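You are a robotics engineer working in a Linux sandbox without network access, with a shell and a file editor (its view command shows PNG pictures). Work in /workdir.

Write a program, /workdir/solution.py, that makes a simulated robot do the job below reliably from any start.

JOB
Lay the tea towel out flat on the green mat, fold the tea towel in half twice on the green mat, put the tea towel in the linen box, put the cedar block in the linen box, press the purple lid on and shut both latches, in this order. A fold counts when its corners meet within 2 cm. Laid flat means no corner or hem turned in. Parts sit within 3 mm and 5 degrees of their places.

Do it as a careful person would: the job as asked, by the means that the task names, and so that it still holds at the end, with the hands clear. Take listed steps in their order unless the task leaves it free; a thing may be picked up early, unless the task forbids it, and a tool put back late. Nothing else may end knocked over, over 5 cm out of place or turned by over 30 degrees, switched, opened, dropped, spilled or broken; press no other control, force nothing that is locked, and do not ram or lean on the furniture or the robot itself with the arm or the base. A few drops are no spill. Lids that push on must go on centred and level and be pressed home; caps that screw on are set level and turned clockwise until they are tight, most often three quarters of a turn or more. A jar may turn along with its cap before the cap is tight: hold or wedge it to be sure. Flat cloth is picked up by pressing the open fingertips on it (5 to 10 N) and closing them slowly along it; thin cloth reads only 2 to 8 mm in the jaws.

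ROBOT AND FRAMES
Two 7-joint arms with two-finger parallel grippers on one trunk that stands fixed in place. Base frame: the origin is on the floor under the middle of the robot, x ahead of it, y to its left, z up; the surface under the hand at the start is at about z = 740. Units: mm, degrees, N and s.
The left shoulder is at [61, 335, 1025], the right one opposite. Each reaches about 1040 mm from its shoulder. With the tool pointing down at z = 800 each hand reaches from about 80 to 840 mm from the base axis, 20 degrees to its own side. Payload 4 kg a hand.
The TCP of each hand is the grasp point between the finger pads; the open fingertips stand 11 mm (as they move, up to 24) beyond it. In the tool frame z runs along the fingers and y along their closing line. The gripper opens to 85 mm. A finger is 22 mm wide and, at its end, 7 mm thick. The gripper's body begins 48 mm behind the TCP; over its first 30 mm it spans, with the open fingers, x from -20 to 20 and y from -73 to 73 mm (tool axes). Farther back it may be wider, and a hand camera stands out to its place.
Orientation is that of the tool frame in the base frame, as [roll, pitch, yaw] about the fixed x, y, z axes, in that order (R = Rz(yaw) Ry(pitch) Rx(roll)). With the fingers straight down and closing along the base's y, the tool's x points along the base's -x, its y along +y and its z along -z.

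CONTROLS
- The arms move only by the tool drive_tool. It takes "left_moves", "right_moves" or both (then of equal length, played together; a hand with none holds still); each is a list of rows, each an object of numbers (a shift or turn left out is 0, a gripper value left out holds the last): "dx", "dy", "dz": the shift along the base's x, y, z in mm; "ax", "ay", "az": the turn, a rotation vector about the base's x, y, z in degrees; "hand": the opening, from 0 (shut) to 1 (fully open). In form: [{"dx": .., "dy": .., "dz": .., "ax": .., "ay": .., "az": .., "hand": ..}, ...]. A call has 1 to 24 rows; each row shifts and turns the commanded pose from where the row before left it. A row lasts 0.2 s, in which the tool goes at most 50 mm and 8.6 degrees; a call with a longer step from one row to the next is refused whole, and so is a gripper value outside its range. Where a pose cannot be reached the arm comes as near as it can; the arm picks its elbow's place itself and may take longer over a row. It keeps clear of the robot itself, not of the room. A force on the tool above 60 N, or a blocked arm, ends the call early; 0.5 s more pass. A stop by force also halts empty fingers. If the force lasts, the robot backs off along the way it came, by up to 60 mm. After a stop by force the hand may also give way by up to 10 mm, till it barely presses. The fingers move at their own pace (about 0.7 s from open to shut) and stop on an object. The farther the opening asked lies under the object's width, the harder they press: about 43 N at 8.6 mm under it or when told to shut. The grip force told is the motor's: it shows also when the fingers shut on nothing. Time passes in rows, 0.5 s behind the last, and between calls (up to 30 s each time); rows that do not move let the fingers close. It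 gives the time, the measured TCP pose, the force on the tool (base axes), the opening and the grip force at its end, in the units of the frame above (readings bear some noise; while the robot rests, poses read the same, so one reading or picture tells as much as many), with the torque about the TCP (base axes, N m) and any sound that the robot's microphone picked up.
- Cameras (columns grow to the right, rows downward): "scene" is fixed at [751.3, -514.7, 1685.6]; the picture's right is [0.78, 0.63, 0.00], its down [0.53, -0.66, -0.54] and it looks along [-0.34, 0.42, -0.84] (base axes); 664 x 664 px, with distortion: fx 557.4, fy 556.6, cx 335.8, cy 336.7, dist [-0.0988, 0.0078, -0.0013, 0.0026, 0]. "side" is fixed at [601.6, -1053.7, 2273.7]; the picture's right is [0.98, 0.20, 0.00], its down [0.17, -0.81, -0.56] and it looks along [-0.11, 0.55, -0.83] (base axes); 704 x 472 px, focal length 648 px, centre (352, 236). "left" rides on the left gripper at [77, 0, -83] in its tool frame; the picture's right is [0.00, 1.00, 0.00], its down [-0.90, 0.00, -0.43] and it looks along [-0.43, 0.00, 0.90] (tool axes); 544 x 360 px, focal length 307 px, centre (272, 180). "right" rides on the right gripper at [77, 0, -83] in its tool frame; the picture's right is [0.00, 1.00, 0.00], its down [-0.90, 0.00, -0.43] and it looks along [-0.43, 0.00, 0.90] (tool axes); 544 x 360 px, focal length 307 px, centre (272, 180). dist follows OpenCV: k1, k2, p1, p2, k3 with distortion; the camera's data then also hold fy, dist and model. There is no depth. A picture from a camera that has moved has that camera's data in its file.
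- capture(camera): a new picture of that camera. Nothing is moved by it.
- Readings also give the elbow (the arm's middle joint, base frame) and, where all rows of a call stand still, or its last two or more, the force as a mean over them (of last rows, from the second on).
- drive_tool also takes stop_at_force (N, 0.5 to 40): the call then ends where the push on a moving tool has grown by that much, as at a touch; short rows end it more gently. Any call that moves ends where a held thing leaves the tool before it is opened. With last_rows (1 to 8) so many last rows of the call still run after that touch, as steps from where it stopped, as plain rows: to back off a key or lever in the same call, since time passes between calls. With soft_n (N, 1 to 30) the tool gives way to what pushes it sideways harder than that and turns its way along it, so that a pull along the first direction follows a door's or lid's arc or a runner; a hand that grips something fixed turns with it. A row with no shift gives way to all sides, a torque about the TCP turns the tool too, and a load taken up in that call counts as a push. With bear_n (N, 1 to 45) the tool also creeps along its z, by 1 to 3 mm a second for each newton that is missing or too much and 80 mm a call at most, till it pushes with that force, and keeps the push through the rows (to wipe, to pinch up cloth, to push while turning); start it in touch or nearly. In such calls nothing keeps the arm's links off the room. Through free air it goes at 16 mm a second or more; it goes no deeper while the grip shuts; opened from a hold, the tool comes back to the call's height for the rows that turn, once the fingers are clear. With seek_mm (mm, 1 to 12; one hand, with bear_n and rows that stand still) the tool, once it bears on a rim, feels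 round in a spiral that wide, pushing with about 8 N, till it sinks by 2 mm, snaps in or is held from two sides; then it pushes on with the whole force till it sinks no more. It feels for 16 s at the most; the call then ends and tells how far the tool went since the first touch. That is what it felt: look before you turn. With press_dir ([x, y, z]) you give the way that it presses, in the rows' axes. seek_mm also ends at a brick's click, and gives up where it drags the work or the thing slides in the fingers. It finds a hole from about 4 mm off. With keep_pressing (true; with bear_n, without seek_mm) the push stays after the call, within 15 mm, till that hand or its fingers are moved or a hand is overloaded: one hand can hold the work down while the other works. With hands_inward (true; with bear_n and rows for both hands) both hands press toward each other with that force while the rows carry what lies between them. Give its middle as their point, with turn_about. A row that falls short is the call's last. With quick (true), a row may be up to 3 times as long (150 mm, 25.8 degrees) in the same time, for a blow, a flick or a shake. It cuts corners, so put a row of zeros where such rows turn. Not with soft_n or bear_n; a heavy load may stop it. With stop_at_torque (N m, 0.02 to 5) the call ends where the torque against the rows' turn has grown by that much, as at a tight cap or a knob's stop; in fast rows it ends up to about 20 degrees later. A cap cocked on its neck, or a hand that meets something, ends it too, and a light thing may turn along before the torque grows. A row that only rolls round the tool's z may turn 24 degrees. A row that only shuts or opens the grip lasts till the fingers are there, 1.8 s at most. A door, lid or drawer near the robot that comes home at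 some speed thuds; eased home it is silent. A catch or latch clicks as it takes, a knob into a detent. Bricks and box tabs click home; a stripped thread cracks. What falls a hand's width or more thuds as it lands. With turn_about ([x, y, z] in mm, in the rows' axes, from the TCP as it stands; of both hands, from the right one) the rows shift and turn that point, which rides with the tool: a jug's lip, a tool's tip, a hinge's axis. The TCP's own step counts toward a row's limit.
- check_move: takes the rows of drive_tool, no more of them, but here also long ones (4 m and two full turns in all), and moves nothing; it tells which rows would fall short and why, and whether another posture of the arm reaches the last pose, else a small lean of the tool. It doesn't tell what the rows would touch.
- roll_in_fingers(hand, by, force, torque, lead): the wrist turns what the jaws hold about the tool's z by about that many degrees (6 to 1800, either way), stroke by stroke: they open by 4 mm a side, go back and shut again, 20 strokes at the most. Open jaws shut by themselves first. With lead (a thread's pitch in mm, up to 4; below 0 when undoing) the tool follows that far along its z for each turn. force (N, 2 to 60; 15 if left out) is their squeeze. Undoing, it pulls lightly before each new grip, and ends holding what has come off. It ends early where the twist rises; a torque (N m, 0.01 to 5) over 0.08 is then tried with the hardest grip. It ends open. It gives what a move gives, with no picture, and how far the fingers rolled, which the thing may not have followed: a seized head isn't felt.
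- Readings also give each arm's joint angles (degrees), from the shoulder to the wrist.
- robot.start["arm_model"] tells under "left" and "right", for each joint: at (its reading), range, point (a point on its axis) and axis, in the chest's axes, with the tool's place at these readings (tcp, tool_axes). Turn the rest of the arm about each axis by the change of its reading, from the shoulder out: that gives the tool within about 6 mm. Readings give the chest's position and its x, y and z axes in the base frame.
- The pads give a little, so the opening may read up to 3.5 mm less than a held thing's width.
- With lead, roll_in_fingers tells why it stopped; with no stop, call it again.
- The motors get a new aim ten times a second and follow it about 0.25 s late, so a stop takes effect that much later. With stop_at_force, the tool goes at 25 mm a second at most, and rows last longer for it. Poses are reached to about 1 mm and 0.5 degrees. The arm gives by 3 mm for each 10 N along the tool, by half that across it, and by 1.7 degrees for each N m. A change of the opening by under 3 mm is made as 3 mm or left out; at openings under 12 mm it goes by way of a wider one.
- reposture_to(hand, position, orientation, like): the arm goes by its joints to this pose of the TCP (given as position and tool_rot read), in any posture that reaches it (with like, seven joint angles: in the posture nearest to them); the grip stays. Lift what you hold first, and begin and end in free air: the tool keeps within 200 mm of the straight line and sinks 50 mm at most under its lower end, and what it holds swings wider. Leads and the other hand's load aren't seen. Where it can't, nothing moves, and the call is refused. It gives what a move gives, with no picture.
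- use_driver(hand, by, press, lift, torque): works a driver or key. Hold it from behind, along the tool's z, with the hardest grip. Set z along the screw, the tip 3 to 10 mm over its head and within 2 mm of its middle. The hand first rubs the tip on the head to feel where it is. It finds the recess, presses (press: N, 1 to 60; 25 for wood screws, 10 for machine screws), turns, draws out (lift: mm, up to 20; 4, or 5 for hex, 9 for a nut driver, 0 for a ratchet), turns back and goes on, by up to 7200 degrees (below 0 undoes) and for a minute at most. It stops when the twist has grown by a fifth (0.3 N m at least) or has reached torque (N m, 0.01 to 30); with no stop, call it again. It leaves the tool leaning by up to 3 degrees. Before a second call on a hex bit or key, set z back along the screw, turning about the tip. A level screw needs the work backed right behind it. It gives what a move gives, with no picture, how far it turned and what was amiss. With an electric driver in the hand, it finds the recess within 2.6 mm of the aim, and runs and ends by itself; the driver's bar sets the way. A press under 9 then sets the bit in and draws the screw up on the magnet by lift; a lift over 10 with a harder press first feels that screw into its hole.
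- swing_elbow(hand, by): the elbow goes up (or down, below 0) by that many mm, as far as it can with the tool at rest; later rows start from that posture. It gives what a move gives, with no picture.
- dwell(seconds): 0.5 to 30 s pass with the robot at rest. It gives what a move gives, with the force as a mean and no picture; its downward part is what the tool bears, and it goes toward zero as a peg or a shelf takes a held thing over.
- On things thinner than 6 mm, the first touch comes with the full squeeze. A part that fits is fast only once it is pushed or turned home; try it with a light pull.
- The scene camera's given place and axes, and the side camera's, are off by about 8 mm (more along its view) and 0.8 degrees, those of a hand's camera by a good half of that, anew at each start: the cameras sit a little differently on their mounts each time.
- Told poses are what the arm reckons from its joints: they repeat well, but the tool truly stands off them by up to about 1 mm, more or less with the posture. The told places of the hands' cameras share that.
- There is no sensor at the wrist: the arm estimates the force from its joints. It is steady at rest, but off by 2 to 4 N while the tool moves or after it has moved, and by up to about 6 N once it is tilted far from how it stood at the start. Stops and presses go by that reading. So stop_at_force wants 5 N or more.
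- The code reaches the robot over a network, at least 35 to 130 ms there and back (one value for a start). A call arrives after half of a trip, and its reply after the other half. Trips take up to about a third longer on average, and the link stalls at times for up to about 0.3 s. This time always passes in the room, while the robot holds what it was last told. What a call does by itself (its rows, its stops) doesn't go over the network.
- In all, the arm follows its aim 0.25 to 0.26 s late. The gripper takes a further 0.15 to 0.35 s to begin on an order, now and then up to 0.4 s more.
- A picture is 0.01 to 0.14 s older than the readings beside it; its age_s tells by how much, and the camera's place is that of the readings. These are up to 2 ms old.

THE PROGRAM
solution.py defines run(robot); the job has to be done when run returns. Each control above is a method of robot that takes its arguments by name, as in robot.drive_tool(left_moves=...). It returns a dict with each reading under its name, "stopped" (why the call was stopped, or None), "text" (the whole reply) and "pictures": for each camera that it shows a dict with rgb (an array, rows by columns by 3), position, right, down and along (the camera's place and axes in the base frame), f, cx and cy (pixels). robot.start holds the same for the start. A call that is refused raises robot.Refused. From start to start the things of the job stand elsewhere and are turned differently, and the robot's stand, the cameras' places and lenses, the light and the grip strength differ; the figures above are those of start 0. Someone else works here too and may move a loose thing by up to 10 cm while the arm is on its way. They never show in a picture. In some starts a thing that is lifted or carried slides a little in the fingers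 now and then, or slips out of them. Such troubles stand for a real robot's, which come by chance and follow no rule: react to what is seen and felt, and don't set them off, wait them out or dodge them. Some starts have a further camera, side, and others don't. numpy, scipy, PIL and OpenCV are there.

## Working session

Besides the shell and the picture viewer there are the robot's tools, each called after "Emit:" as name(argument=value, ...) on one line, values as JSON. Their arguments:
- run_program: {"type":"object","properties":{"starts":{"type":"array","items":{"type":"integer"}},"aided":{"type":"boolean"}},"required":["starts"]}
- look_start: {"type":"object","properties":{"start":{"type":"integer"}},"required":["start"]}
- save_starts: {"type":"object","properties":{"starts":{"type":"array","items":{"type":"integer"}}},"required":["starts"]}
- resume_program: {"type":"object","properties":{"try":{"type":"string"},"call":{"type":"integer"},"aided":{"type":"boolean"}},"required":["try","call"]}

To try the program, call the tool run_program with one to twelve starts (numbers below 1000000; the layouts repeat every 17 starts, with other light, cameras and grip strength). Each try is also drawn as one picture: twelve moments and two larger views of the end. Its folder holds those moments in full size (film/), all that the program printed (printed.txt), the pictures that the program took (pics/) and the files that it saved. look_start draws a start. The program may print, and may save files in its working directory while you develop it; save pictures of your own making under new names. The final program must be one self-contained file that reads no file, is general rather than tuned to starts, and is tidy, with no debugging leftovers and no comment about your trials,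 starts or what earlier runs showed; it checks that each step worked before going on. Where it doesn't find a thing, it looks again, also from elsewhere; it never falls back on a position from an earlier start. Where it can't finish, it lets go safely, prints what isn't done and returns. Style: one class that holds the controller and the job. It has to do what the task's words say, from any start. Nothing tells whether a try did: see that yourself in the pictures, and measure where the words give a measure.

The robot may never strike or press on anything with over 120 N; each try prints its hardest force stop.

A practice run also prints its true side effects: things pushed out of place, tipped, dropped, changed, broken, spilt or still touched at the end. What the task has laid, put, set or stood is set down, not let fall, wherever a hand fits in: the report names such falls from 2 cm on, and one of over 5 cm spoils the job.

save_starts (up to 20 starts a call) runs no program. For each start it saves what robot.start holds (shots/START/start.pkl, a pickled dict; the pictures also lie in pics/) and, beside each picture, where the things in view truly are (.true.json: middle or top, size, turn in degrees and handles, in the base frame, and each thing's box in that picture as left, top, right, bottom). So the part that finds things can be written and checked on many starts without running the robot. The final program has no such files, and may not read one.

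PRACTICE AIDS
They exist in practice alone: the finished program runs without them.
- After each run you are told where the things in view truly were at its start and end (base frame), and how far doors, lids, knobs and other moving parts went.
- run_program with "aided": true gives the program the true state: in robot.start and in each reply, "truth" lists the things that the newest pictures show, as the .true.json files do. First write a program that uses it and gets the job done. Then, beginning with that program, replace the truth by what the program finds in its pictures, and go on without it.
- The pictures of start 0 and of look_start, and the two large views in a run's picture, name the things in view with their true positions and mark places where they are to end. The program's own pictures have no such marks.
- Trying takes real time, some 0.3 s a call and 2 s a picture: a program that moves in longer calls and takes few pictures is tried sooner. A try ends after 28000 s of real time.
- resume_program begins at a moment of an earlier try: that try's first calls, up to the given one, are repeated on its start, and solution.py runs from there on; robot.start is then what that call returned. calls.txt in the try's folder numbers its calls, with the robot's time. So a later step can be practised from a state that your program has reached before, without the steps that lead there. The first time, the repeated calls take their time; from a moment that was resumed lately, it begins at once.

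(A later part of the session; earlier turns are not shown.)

View /workdir/v/a.png

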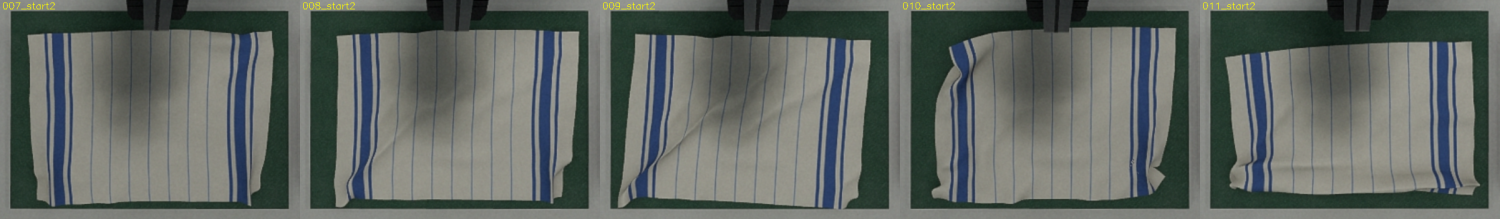

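```bash
cd /workdir && ls src dev && wc -l src/*.py && cat mk.sh && cat src/00_head.py src/10_arms.py
```

```text
dev:
base.py
caps.py
col.py
devjob.py
e1.py
e10.py
e11.py
e12.py
e13.py
e14.py
e15.py
e16.py
e17.py
e18.py
e19.py
e2.py
e20.py
e21.py
e22.py
e23.py
e24.py
e25.py
e26.py
e27.py
e28.py
e29.py
e3.py
e30.py
e31.py
e33.py
e34.py
e35.py
e36.py
e4.py
e40.py
e41.py
e5.py
e7.py
e8.py
e9.py
lib8.py
lib9.py
off.py
old_50_towel.txt
sh.py
st2.txt
t1.py
t_fr.py
t_h2.py
t_heap.py
t_lid.py
t_mat.py
t_things.py
tv.py

src:
00_head.py
10_arms.py
20_eyes.py
30_mat.py
40_towelsee.py
50_cloth.py
52_spread.py
60_things.py
70_pack.py
75_lid.py
   95 src/00_head.py
  150 src/10_arms.py
  133 src/20_eyes.py
   79 src/30_mat.py
  116 src/40_towelsee.py
  102 src/50_cloth.py
  199 src/52_spread.py
  136 src/60_things.py
   71 src/70_pack.py
  186 src/75_lid.py
 1267 total
#!/bin/sh
cd /workdir; cat src/[0-8]*.py dev/devjob.py dev/$1.py > solution.py; python3 -m py_compile solution.py; date
"""Spreads and folds a tea towel, packs it into the linen box with a cedar block and latches the lid.

A pose is an array [x, y, z, yaw, lean_x, lean_y]. With yaw 0 the fingers close along the base's y
and the hand camera looks ahead; the lean (degrees) tips the fingers from straight down toward x and y.
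Pictures are judged by their tone: warmth (log R/B), greenness and log brightness, all against the table.
"""
import itertools
import math

import cv2
import numpy as np
from scipy import ndimage
from scipy.optimize import least_squares
from scipy.spatial.transform import Rotation

SIDE = {'left': 1, 'right': -1}
TABLE_Z = 740.0
MAT_Z = TABLE_Z + 3
MAT_SIZE = (320.0, 450.0)
CAMERA_AT = np.array([77.0, 0.0, -83.0])
CAMERA_DIP = 25.5
UPPER_ARM, FOREARM, WRIST_TO_TCP = 420.8, 314.4, 309.5
TOWEL_SIZE, PINCH_WIDTH = np.array([392.0, 275.0]), 44.0
BLOCK_SIZE = (50.0, 30.0, 18.0)
LID_SIZE, LID_ROUNDING, HANDLE_SIZE, HANDLE_HEIGHT = (290.0, 220.0), 42.0, (124.0, 26.0), 13.5
RIM_Z, LID_HOME_Z, LATCH_Z = TABLE_Z + 70, TABLE_Z + 71, TABLE_Z + 45
LATCH_REACH, LATCH_SHUT = 181.0, 156.0


class Unfinished(Exception):
    """A step of the job could not be done."""


def unit(v):
    v = np.asarray(v, float)
    return v / (np.linalg.norm(v) + 1e-12)


def norm(v):
    return float(np.linalg.norm(v))


def heading(v):
    return math.degrees(math.atan2(v[1], v[0]))


def toward(degrees):
    return np.array([math.cos(math.radians(degrees)), math.sin(math.radians(degrees))])


def wrap(degrees, period=360.0):
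    return (degrees + period / 2) % period - period / 2


def turn2(degrees):
    return np.column_stack([toward(degrees), toward(degrees + 90)])


def tool_axes(yaw, lean):
    tip = Rotation.from_rotvec([lean[1], -lean[0], 0], degrees=True)
    return (tip * Rotation.from_euler('z', yaw, degrees=True)).as_matrix() @ np.diag([-1.0, 1.0, -1.0])


def other(hand):
    return 'right' if hand == 'left' else 'left'


def finger_length(width):
    """How far the fingertips stand beyond the TCP at an opening."""
    return float(np.interp(width, (0, 20, 36, 44, 60, 85), (24.1, 23.9, 22.8, 21.8, 19, 11)))


def shifted(pose, dx=0.0, dy=0.0, dz=0.0):
    return pose + [dx, dy, dz, 0, 0, 0]


class Job:
    """The controller of both arms, the eyes, and the steps of the job."""

    def __init__(self, robot):
        self.robot = robot
        self.now = robot.start
        self.shoulder = {hand: np.add(robot.start['arm_model'][hand]['point'][1], robot.start['chest position'])
                         for hand in SIDE}
        self.white = {}
        self.mount_error = {}
        self.mat = None
        self.mat_size = np.array(MAT_SIZE)
        self.places = {}
        self.first_pictures = []
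        self.last_picture = None

    def say(self, *words):
        print(*words)

    # ---------------------------------------------------------------- arms

    def pose(self, hand):
        """The measured pose, with the yaw counted as the wrist is wound."""
        place = np.array(self.now[hand + '_position'], float)
        axes = Rotation.from_euler('xyz', self.now[hand + '_tool_rot'], degrees=True).as_matrix()
        lean = unit(axes[:2, 2]) * math.degrees(math.acos(min(1.0, -axes[2, 2])))
        yaw = -heading(tool_axes(0, lean).T @ axes[:, 0])
        wound = self.bearing(hand, place) + SIDE[hand] * (180 - self.now[hand + '_joint angles'][6])
        return np.r_[place, wound + wrap(yaw - wound), lean]

    def opening(self, hand):
        return self.now[hand + '_gripper_width']

    def force(self, hand):
        return np.array(self.now[hand + '_ft_force'], float)

    def bearing(self, hand, place):
        return heading(np.asarray(place)[:2] - self.shoulder[hand][:2])

    def winding(self, hand, place, yaw):
        """How far the wrist stands from the middle of its range at this yaw."""
        return wrap(yaw - self.bearing(hand, place) - SIDE[hand] * 175)

    def reaches(self, hand, place, lean):
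        fingers = tool_axes(0, lean)[:, 2]
        span = np.asarray(place) - WRIST_TO_TCP * fingers - self.shoulder[hand]
        length = norm(span)
        if not 258 < length < 718:
            return False
        rise = math.atan2(span[2], norm(span[:2])) - math.acos(
            (length ** 2 + FOREARM ** 2 - UPPER_ARM ** 2) / (2 * length * FOREARM))
        forearm = np.r_[unit(span[:2]) * math.cos(rise), math.sin(rise)]
        return forearm @ fingers > math.cos(math.radians(110))

    def least_lean(self, hand, place, way=None, most=60):
        """The smallest lean along `way` with which the hand reaches the place, or None."""
        way = toward(self.bearing(hand, place)) if way is None else way
        for degrees in sorted(range(-most, most + 1, 2), key=abs):
            if self.reaches(hand, place, way * degrees):
                return way * degrees
        return None

    def aim(self, hand, place, yaw, lean=None):
        """A pose at the place; without a lean it leans as little as the arm's reach allows."""
        if lean is None:
            lean = self.least_lean(hand, place)
        if lean is None:
            raise Unfinished('a place is out of reach')
        return np.r_[place, self.bearing(hand, place) + SIDE[hand] * 175 + self.winding(hand, place, yaw), lean]

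    def drive(self, rows, **options):
        """Plays rows, given by hand; tells whether they ran to their end."""
        for first in range(0, len(next(iter(rows.values()))), 24):
            moves = {hand + '_moves': part[first:first + 24] for hand, part in rows.items()}
            self.now = self.robot.drive_tool(**moves, **options)
            if self.now['stopped']:
                return False
        return True

    def move(self, ways, opening=None, step=45.0, settle=0, **options):
        """Moves hands together through their poses; tells whether they all arrived."""
        ways = {hand: np.atleast_2d(np.array(way, float)) for hand, way in ways.items()}
        paths = {hand: [self.pose(hand)] for hand in ways}
        for leg in range(max(map(len, ways.values()))):
            change = {hand: way[min(leg, len(way) - 1)] - paths[hand][-1] for hand, way in ways.items()}
            count = max(math.ceil(max(norm(c[:3]) / step, norm(c[3:]) / 8, 0.01)) for c in change.values())
            for hand, path in paths.items():
                path += [path[-1] + change[hand] * (k + 1) / count for k in range(count)]
        rows = {}
        for hand, path in paths.items():
            rows[hand] = [self.row(a, b) for a, b in zip(path, path[1:])] + [{} for _ in range(settle)]
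            width = opening.get(hand) if isinstance(opening, dict) else opening
            if width is not None:
                rows[hand][0]['hand'] = min(1.0, width / 85)
        if not self.drive(rows, **options):
            return False
        errors = [self.pose(hand) - way[-1] for hand, way in ways.items()]
        return all(norm(e[:3]) < 10 and norm(e[3:]) < 5 for e in errors)

    @staticmethod
    def row(a, b):
        turn = Rotation.from_matrix(tool_axes(b[3], b[4:]) @ tool_axes(a[3], a[4:]).T).as_rotvec(degrees=True)
        return dict(zip(('dx', 'dy', 'dz', 'ax', 'ay', 'az'), map(float, (*(b - a)[:3], *turn))))

    def travel(self, ways, **options):
        """Moves through free air; a hand that falls short is sent on once more."""
        if self.move(ways, **options):
            return True
        ends = {hand: np.atleast_2d(way)[-1] for hand, way in ways.items()}
        return all([self.move({hand: end}) for hand, end in ends.items()])

    def lift(self, hands, height, **options):
        return self.move({hand: shifted(self.pose(hand), dz=height) for hand in hands}, **options)

    def grip(self, hands, width):
        self.drive({hand: [{'hand': min(1.0, width / 85)}] for hand in hands})

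    def rest_pose(self, hand):
        """A pose out at the side that leaves room for the other arm."""
        return self.aim(hand, [370, SIDE[hand] * 600, TABLE_Z + 290], SIDE[hand] * 200, (10, SIDE[hand] * 8))

    def above(self, hand, pose, height):
        """A pose over the given one, drawn toward the middle of the arm's reach as far as that asks."""
        over = shifted(pose, dz=height)
        way = toward(self.bearing(hand, pose)) * (-10 if norm(pose[:2] - self.shoulder[hand][:2]) > 400 else 10)
        for _ in range(15):
            if not self.reaches(hand, over[:3], over[4:]):
                over[:2] += way
        return over

    def level(self, hand):
        """The pose that the hand has, lifted to a height at which it clears all that is on the table."""
        pose = self.pose(hand)
        return self.above(hand, pose, max(0.0, TABLE_Z + 150 - pose[2]))

    def send(self, poses, loaded=False, **options):
        """Takes hands to poses over all that is on the table."""
        arrived = self.travel({hand: [self.level(hand), pose] for hand, pose in poses.items()}, **options)
        for hand, pose in poses.items():
            if self.now[hand + '_joint angles'][1] < -20 and not loaded and (not arrived or pose[2] < TABLE_Z + 180):
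                out = pose[:2] - self.shoulder[hand][:2]
                place = self.shoulder[hand][:2] + unit(out) * np.clip(norm(out), 330, 600)
                self.unwind(hand, np.r_[place, TABLE_Z + 230, pose[3], 0, 0])
                arrived = self.travel({hand: pose})
        return arrived

    def go(self, poses, **options):
        """Sends hands to poses; a hand without a pose makes room."""
        return self.send({hand: poses.get(hand, self.rest_pose(hand)) for hand in SIDE}, **options)

    def at_tip(self, hand, tip, yaw, lean, width):
        """The pose that puts the point between the fingertips at `tip`."""
        return self.aim(hand, np.asarray(tip, float) - finger_length(width) * tool_axes(yaw, lean)[:, 2], yaw, lean)

    def nearer_hand(self, place):
        return 'left' if place[1] > -60 else 'right'

    def unwind(self, hand, pose):
        """Takes the arm to a pose in its working posture: elbow up and ahead, the wrist wound as the yaw says."""
        self.travel({hand: self.above(hand, self.pose(hand), max(0.0, pose[2] - self.pose(hand)[2]))})
        turn = Rotation.from_matrix(tool_axes(pose[3], pose[4:])).as_euler('xyz', degrees=True)
        like = [-SIDE[hand] * self.bearing(hand, pose), 25, 0, 100, 0, 70, 5 - SIDE[hand] * self.winding(hand, pose, pose[3])]
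        self.say('unwind', hand, self.now[hand + '_joint angles'], like)
        try:
            self.now = self.robot.reposture_to(hand=hand, position=pose[:3].tolist(), orientation=turn.tolist(), like=like)
        except self.robot.Refused:
            self.say('refused')
            self.travel({hand: pose})
        self.say('unwound', self.now[hand + '_joint angles'])
```

```bash
cd /workdir && cat src/20_eyes.py src/30_mat.py src/40_towelsee.py
```

```text
    # ---------------------------------------------------------------- eyes

    def view_pose(self, hand, point, height, yaw, tilt=0.0):
        """The pose from which the hand's camera, `height` above the point, sees it clear of the fingers."""
        lean = toward(yaw) * (tilt - CAMERA_DIP)
        back = toward(yaw) * height * math.tan(math.radians(10 - tilt))
        camera = np.asarray(point, float) + np.r_[back, height]
        return self.aim(hand, camera - tool_axes(yaw, lean) @ CAMERA_AT, yaw, lean)

    def shoot(self, camera):
        self.last_picture = self.develop(camera, self.robot.capture(camera=camera)['pictures'][camera])
        return self.last_picture

    def develop(self, camera, picture):
        """Adds the tone to a picture, and the mask of the pixels that the fingers leave free."""
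        log = np.log(cv2.GaussianBlur(picture['rgb'].astype(np.float32), (0, 0), 0.7) + 4)
        tone = np.dstack([log[..., 0] - log[..., 2], log[..., 1] - (log[..., 0] + log[..., 2]) / 2, log.mean(2)])
        picture = dict(picture, camera=camera, tone=tone, free=np.ones(tone.shape[:2], np.uint8))
        if camera in SIDE:
            pose, half = self.pose(camera), self.opening(camera) / 2
            axes = tool_axes(pose[3], pose[4:])
            for side in (-1, 1):
                for block in ([(15, -4, 13, 27), (15, -4, 16, -20)], [(22, -2, 24, -12), (22, -half, 72 - half, -50)]):
                    corners = [[x, side * (half + y), z] for reach, *ys, z in block for x in (-reach, reach) for y in ys]
                    outline = self.project(picture, pose[:3] + np.array(corners) @ axes.T)
                    cv2.fillConvexPoly(picture['free'], cv2.convexHull(outline.astype(np.int32)), 0)
        if camera not in self.white:
            pale = tone[(np.abs(tone[..., 0]) < 0.25) & (np.abs(tone[..., 1]) < 0.1) & (tone[..., 2] > 4)]
            self.white[camera] = np.median(pale, 0) if len(pale) > 500 else np.array([0, 0, 4.7])
        return picture

    def camera_frame(self, picture):
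        """The camera's place and axes, set right by the measured error of its mount."""
        axes = np.column_stack([picture['right'], picture['down'], picture['along']])
        error = self.mount_error.get(picture['camera'], np.zeros(6))
        return picture['position'] + axes @ error[:3], axes @ Rotation.from_rotvec(error[3:], degrees=True).as_matrix()

    @staticmethod
    def lens(picture):
        matrix = np.array([[picture['f'], 0, picture['cx'] - 0.5],
                           [0, picture.get('fy', picture['f']), picture['cy'] - 0.5], [0, 0, 1]])
        return matrix, np.array(picture.get('dist', np.zeros(5)), float)

    def project(self, picture, points):
        place, axes = self.camera_frame(picture)
        seen = (np.reshape(points, (-1, 3)) - place) @ axes
        x, y = np.clip(seen[:, :2] / np.maximum(seen[:, 2:], 1e-3), -1.5, 1.5).T
        matrix, (k1, k2, p1, p2, k3) = self.lens(picture)
        r2 = x * x + y * y
        gain = 1 + r2 * (k1 + r2 * (k2 + r2 * k3))
        bent = np.column_stack([x * gain + 2 * p1 * x * y + p2 * (r2 + 2 * x * x),
                                y * gain + p1 * (r2 + 2 * y * y) + 2 * p2 * x * y])
        return bent * np.diag(matrix)[:2] + matrix[:2, 2]

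    def rays(self, picture, pixels):
        flat = cv2.undistortPoints(np.reshape(pixels, (-1, 1, 2)).astype(float), *self.lens(picture))[:, 0]
        return np.column_stack([flat, np.ones(len(flat))]) @ self.camera_frame(picture)[1].T

    def on_plane(self, picture, pixels, z):
        """Where the rays of the pixels meet the level plane at z."""
        place, rays = self.camera_frame(picture)[0], self.rays(picture, pixels)
        return (place + rays * ((z - place[2]) / rays[:, 2:]))[:, :2]

    def sample(self, picture, xy, z):
        """The tone at points (an array of rows by columns by 2) of a level plane, and which of them are in view."""
        pixels = self.project(picture, np.dstack([xy, np.full(xy.shape[:2], z)]))
        pixels = pixels.reshape(xy.shape).astype(np.float32)
        tone = cv2.remap(picture['tone'], pixels, None, cv2.INTER_LINEAR, borderMode=cv2.BORDER_REPLICATE)
        seen = cv2.remap(picture['free'], pixels, None, cv2.INTER_NEAREST) > 0
        return tone - self.white[picture['camera']], seen

    @staticmethod
    def grid(middle, half, pitch=1.0):
        """Points of the plane round the middle; the first index runs along x, the second along y."""
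        xs, ys = (m + np.arange(-h, h + pitch / 2, pitch) for m, h in zip(middle, half))
        return np.dstack(np.meshgrid(xs, ys, indexing='ij'))

    @staticmethod
    def shows(kind, tone):
        """Which points have the colour of that kind of thing."""
        warm, green, bright = np.moveaxis(tone, -1, 0)
        if kind == 'mat':
            return (green > 0.14) & (warm < 0) & (warm > -0.45)
        if kind == 'stripe':
            return (warm < -0.4) & (np.abs(green) < 0.15) & (bright > -1.9)
        if kind == 'linen':
            return (warm > 0.04) & (warm < 0.25) & (np.abs(green) < 0.08) & (bright > -1.2)
        if kind == 'lid':
            return (green < -0.085) & (warm < -0.05) & (bright > -1.9)
        if kind == 'purple':
            return (green < -0.3) & (warm < -0.1)
        if kind == 'cedar':
            return (warm > 0.4) & (green < 0.05) & (green > -0.2) & (bright > -1.9)
        return (warm > 0.5) & (green > 0.3)

    @staticmethod
    def blobs(mask, clean=3):
        """The connected parts of a mask, largest first."""
        mask = cv2.morphologyEx(mask.astype(np.uint8), cv2.MORPH_OPEN, np.ones((clean, clean), np.uint8))
        count, labels, stats, _ = cv2.connectedComponentsWithStats(mask)
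        return [labels == k for k in sorted(range(1, count), key=lambda k: -stats[k, cv2.CC_STAT_AREA])[:12]]

    @staticmethod
    def rectangle(points):
        """Middle, heading of the long side, and (long, short) size of the tightest rectangle round the points."""
        middle, size, angle = cv2.minAreaRect(points.astype(np.float32))
        return np.array(middle), wrap(angle + 90 * (size[1] > size[0]), 180), np.sort(size)[::-1]

    def edge_pixels(self, picture, points, normals, z, channel, levels, reach):
        """Pixels on an edge near the points: going along the normals, a channel of the tone passes from
        about levels[0] to about levels[1]. Returns them with the indices of their points."""
        steps = np.arange(-reach - 5, reach + 5.1, 0.5)
        tone, seen = self.sample(picture, points[:, None] + normals[:, None] * steps[:, None], z)
        share = (tone[..., channel] - levels[0]) / (levels[1] - levels[0])
        found, kept = [], []
        for k in np.flatnonzero(seen.all(1)):
            jump = np.convolve(share[k], np.r_[np.ones(8), 0, -np.ones(8)] / 8, 'same')
            at = 10 + int(np.argmax(jump[10:-10]))
            inner, outer = tone[k, at - 10:at - 5], tone[k, at + 6:at + 11]
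            if abs(share[k, at - 10:at - 5].mean()) > 0.35 or abs(share[k, at + 6:at + 11].mean() - 1) > 0.35:
                continue
            low, high = self.linear(inner).mean(0), self.linear(outer).mean(0)
            mix = (self.linear(tone[k, at - 6:at + 7]) - low) @ (high - low) / norm(high - low) ** 2
            found.append(points[k] + normals[k] * (steps[at] + 0.5 * (6.5 - np.clip(mix, 0, 1).sum())))
            kept.append(k)
        found = np.reshape(found, (-1, 2))
        return self.project(picture, np.column_stack([found, np.full(len(found), z)])), np.array(kept, int)

    @staticmethod
    def linear(tone):
        """Red, green and blue of a tone."""
        return np.exp(tone @ np.array([[0.5, 0, -0.5], [-1 / 3, 2 / 3, -1 / 3], [1, 1, 1]]))

    # ---------------------------------------------------------------- the mat, and the cameras' mounts

    def on_mat(self, x, y, z=0.0):
        """The place that lies at x, y from the mat's middle, along its sides, and z over it."""
        return np.r_[self.mat[:2] + turn2(self.mat[2]) @ [x, y], MAT_Z + z]

    def mat_coordinates(self, xy):
        return (np.asarray(xy)[..., :2] - self.mat[:2]) @ turn2(self.mat[2])

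    def spot_mat(self, pictures):
        xy = self.grid((500, 0), (400, 600), 4)
        green = np.zeros(xy.shape[:2], bool)
        for picture in pictures:
            tone, seen = self.sample(picture, xy, MAT_Z)
            green |= self.shows('mat', tone) & seen
        for blob in self.blobs(green)[:1]:
            middle, angle, size = self.rectangle(xy[blob])
            if np.all(np.abs(size[::-1] - MAT_SIZE) < 60):
                return np.r_[middle, wrap(angle - 90, 180)]
        return None

    def find_mat(self):
        pictures = [self.develop(camera, picture) for camera, picture in self.robot.start['pictures'].items()]
        self.mat = self.spot_mat(pictures)
        self.first_pictures = pictures
        for hand in SIDE:
            if self.now[hand + '_joint angles'][6] < 0:
                self.unwind(hand, self.aim(hand, [400, SIDE[hand] * 430, TABLE_Z + 270], SIDE[hand] * 180))
        for x in (420, 320, 540):
            if self.mat is None:
                self.travel({hand: self.view_pose(hand, [x, side * 220, MAT_Z], 440, 180) for hand, side in SIDE.items()})
                self.mat = self.spot_mat([self.shoot(hand) for hand in SIDE])
        if self.mat is None:
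            raise Unfinished('the green mat was not found')

    def calibrate(self):
        """Looks at the mat's edges from several sides and fits its place and the errors of both camera mounts."""
        pictures = []
        for x, y, height, yaw, tilt in ((50, 210, 330, 30, 25), (0, 190, 300, 95, 0), (0, 240, 420, 180, 0),
                                        (0, 170, 260, 250, 25)):
            self.travel({hand: self.view_pose(hand, self.on_mat(x, side * y), height, side * yaw, tilt)
                         for hand, side in SIDE.items()}, opening=0)
            pictures += [self.shoot(hand) for hand in SIDE]
        for reach in (30, 8, 4):
            self.fit_mat(pictures, reach)
        for hand in SIDE:
            ring = self.mat_edge(12)[0][None]
            samples = [self.sample(picture, ring, TABLE_Z) for picture in pictures if picture['camera'] == hand]
            self.white[hand] = self.white[hand] + np.median(np.vstack([tone[seen] for tone, seen in samples]), 0)

    def mat_edge(self, outside=0.0):
        """Points round the mat, their outward normals, and the same normals in the mat's axes."""
        points, normals = [], []
        for normal in np.array([[1, 0], [-1, 0], [0, 1], [0, -1]]):
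            across = np.abs(normal[::-1])
            for place in np.arange(12 - across @ self.mat_size / 2, across @ self.mat_size / 2 - 12, 10):
                points.append(normal * (self.mat_size / 2 + outside) + across * place)
                normals.append(normal)
        turn = turn2(self.mat[2]).T
        return self.mat[:2] + np.array(points) @ turn, np.array(normals) @ turn, np.array(normals)

    def fit_mat(self, pictures, reach):
        points, normals, sides = self.mat_edge()
        edges = [(picture, *self.edge_pixels(picture, points, normals, MAT_Z, 1, (0.27, 0), reach))
                 for picture in pictures]
        edges = [edge for edge in edges if len(edge[2])]
        if sum(len(kept) for _, _, kept in edges) < 100:
            raise Unfinished("the mat's edges do not show")

        def misses(guess):
            self.mat, self.mat_size = guess[:3], guess[3:5]
            self.mount_error = dict(zip(SIDE, guess[5:].reshape(2, 6)))
            off = [((self.mat_coordinates(self.on_plane(picture, pixels, MAT_Z)) - sides[kept] * self.mat_size / 2)
                    * sides[kept]).sum(1) for picture, pixels, kept in edges]
            return np.concatenate(off + [self.mat_size - MAT_SIZE, guess[5:] * np.tile(np.repeat([0.3, 3], 3), 2)])

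        first = np.r_[self.mat, self.mat_size, *(self.mount_error.get(hand, np.zeros(6)) for hand in SIDE)]
        self.misfit = misses(least_squares(misses, first, loss='soft_l1', x_scale='jac').x)

    # ---------------------------------------------------------------- seeing the towel

    def over_mat(self, xy, margin=0.0):
        return np.all(np.abs(self.mat_coordinates(xy)) < self.mat_size / 2 - margin, axis=-1)

    def see_towel(self, picture, middle, half, z=MAT_Z + 2):
        """The towel in a picture, as a dict of its maps, outline, area, tips and bare corners; None if it isn't there."""
        xy = self.grid(middle, half)
        tone, seen = self.sample(picture, xy, z)
        stripe = self.shows('stripe', tone) & seen
        pale = np.abs(tone[..., 1] + 0.015) < 0.135
        cloth = np.where(self.over_mat(xy, 4), pale, self.shows('linen', cv2.GaussianBlur(tone, (0, 0), 1.2)) | stripe) & seen
        cloth = cv2.morphologyEx(cloth.astype(np.uint8), cv2.MORPH_CLOSE, cv2.getStructuringElement(cv2.MORPH_ELLIPSE, (9, 9)))
        parts = [part for part in self.blobs(cloth) if part.sum() > 3000 and (part & stripe).sum() > 150]
        if not parts:
            return None
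        cloth = ndimage.binary_fill_holes(parts[0])
        outline = max(cv2.findContours(cloth.astype(np.uint8), cv2.RETR_EXTERNAL, cv2.CHAIN_APPROX_NONE)[0], key=len)[:, 0, ::-1]
        seen[[0, -1]] = seen[:, [0, -1]] = False
        to_stripe = ndimage.distance_transform_edt(~ndimage.binary_opening(stripe & cloth, np.ones((2, 2))))
        towel = dict(xy=xy, tone=tone, cloth=cloth, area=float(cloth.sum()), middle=xy[cloth].mean(0), outline=xy[tuple(outline.T)],
                     to_stripe=to_stripe[tuple(outline.T)], hidden=ndimage.distance_transform_edt(seen)[tuple(outline.T)] < 4)
        towel['tips'] = self.tips(towel)
        towel['corners'] = self.see_corners(picture, middle, half, z)
        return towel

    def tips(self, towel):
        """The sharp points of the outline, best first. Each has its place, the way into the cloth
        and a score that is high where it looks like a corner: white, at a hem's width from the stripes."""
        line = ndimage.gaussian_filter1d(towel['outline'], 1.5, axis=0, mode='wrap')
        run = np.r_[0, np.cumsum(np.linalg.norm(np.diff(line, axis=0, append=line[:1]), axis=1))]

        def along(distance):
            return np.column_stack([np.interp(run[:-1] + distance, run[:-1], line[:, k], period=run[-1]) for k in (0, 1)])

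        ahead, behind = along(24) - line, along(-24) - line
        turning = np.sign(np.sum(line[:, 0] * np.roll(line[:, 1], -1) - line[:, 1] * np.roll(line[:, 0], -1)))
        angle = np.degrees(turning * (np.arctan2(*behind.T[::-1]) - np.arctan2(*ahead.T[::-1]))) % 360
        sharpest = (angle == ndimage.minimum_filter1d(angle, 31, mode='wrap')) & (angle < 135) & ~towel['hidden']
        found = []
        for k in np.flatnonzero(sharpest):
            score = np.interp(angle[k], (100, 140), (1, 0)) * np.interp(towel['to_stripe'][k], (5, 20, 33, 50), (0.3, 1, 1, 0.1))
            found.append(dict(place=line[k], inward=unit(unit(ahead[k]) + unit(behind[k])), score=score))
        return sorted(found, key=lambda tip: -tip['score'])

    def see_corners(self, picture, middle, half, z):
        """The corners that lie flat and bare, best first. Each has its place, the ways of its long and its short
        edge, and a score. They are told by their pattern: a square of linen, and the stripes that end beside it."""
        xy = self.grid(middle, half)
        tone, seen = self.sample(picture, xy, z)
        warm, green = tone[..., 0], tone[..., 1]
        to_stripe = ndimage.distance_transform_edt(~ndimage.binary_opening(self.shows('stripe', tone) & seen, np.ones((2, 2))))
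        maps = np.dstack([np.clip(warm, -0.04, 0.13), np.clip((-warm - np.abs(green)) / 0.45, 0, 1), seen])
        maps = cv2.GaussianBlur(maps.astype(np.float32), (0, 0), 1.3)

        def match(places, angle, turn):
            def mean(longs, shorts):
                offsets = np.array([toward(angle) * u + toward(angle + turn) * v for u in longs for v in shorts])
                at = (places[:, None] + offsets - xy[0, 0])[..., ::-1].astype(np.float32)
                return cv2.remap(maps, at, None, cv2.INTER_LINEAR).mean(1).T

            hem, bars = (4, 10, 16, 22), (29, 41, 45, 49)
            strips = np.array([[mean([depth], hem), mean(hem, [depth])] for depth in (11, 3, -3, -11)])
            steps = (strips[:2, :, 0].min(0) - strips[2:, :, 0].max(0)) * (strips[2, :, 2] > 0.9)
            stripes = mean(bars, (5, 11, 17))[1] - mean(bars[:3], [-8])[1] - 2 * mean((8, 19), (5, 17))[1]
            return (8 * steps.min(0) + 2 * steps.mean(0)) * np.maximum(stripes, 0) / (1 + self.over_mat(places, -5))

        def best_fits(places, angles, turns):
            ways = list(itertools.product(angles, turns))
            scores = np.array([match(places, *way) for way in ways])
            return scores.max(0), [ways[k] for k in scores.argmax(0)]

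        places, found = xy[::3, ::3][np.abs(to_stripe[::3, ::3] - 28) < 10], []
        if len(places):
            scores, ways = best_fits(places, range(0, 360, 10), (90, -90))
            while scores.max() > 0.12 and len(found) < 5:
                k = scores.argmax()
                near = self.grid(places[k], (3, 3), 0.5).reshape(-1, 2)
                fine, fine_ways = best_fits(near, ways[k][0] + np.arange(-8, 9, 2), ways[k][1:])
                angle, turn = fine_ways[fine.argmax()]
                found.append(dict(place=near[fine.argmax()], long=toward(angle), short=toward(angle + turn), score=fine.max()))
                scores[np.linalg.norm(places - places[k], axis=1) < 25] = 0
        return sorted((corner for corner in found if corner['score'] > 0.2), key=lambda corner: -corner['score'])

    def middle_line(self, towel, near, angle, reach=120):
        """A point on the thin line that runs through `near` or close by, and the line's heading."""
        warm = np.clip(towel['tone'][..., 0], -0.4, 0.2)
        depth = ((cv2.GaussianBlur(warm, (0, 0), 4) - warm) * ndimage.binary_erosion(towel['cloth'], iterations=6)).astype(np.float32)

        def strength(shift, turn):
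            points = near + np.array([[x, shift] for x in range(-reach, reach + 1, 3)]) @ turn2(angle + turn).T
            return ndimage.map_coordinates(depth, (points - towel['xy'][0, 0]).T, order=1).sum()

        shift, turn = max(itertools.product(np.arange(-15, 15.1, 0.5), np.arange(-8, 8.1, 0.5)), key=lambda fit: strength(*fit))
        return near + toward(angle + turn + 90) * shift, angle + turn

    @staticmethod
    def cloth_ends(towel, point, angle):
        """Where a line through the point leaves the cloth, backward and forward."""
        points = point + np.arange(-300, 300, 0.5)[:, None] * toward(angle)
        inside = points[ndimage.map_coordinates(towel['cloth'].astype(float), (points - towel['xy'][0, 0]).T, order=1) > 0.5]
        return inside[[0, -1]] if len(inside) else np.array([point, point])

    def spot_towel(self, picture, near=None):
        """The middle of the blue stripes that lie between pale cloth, or None."""
        xy = self.grid(self.mat[:2] + [150, 0], (380, 520), 2) if near is None else self.grid(near[:2], (220, 220), 2)
        tone, seen = self.sample(picture, xy, TABLE_Z + 20)
        pale = (np.abs(tone[..., 0]) < 0.2) & (np.abs(tone[..., 1]) < 0.08) & (tone[..., 2] > -1) & seen
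        between = ndimage.binary_closing(pale, np.ones((5, 5)), iterations=6)
        stripes = self.shows('stripe', tone) & between
        votes = cv2.GaussianBlur(stripes.astype(np.float32), (0, 0), 35)
        if votes.max() < 0.012:
            return None
        points = xy[stripes & (np.linalg.norm(xy - xy[np.unravel_index(votes.argmax(), votes.shape)], axis=-1) < 210)]
        return np.percentile(points, [5, 95], axis=0).mean(0)
```

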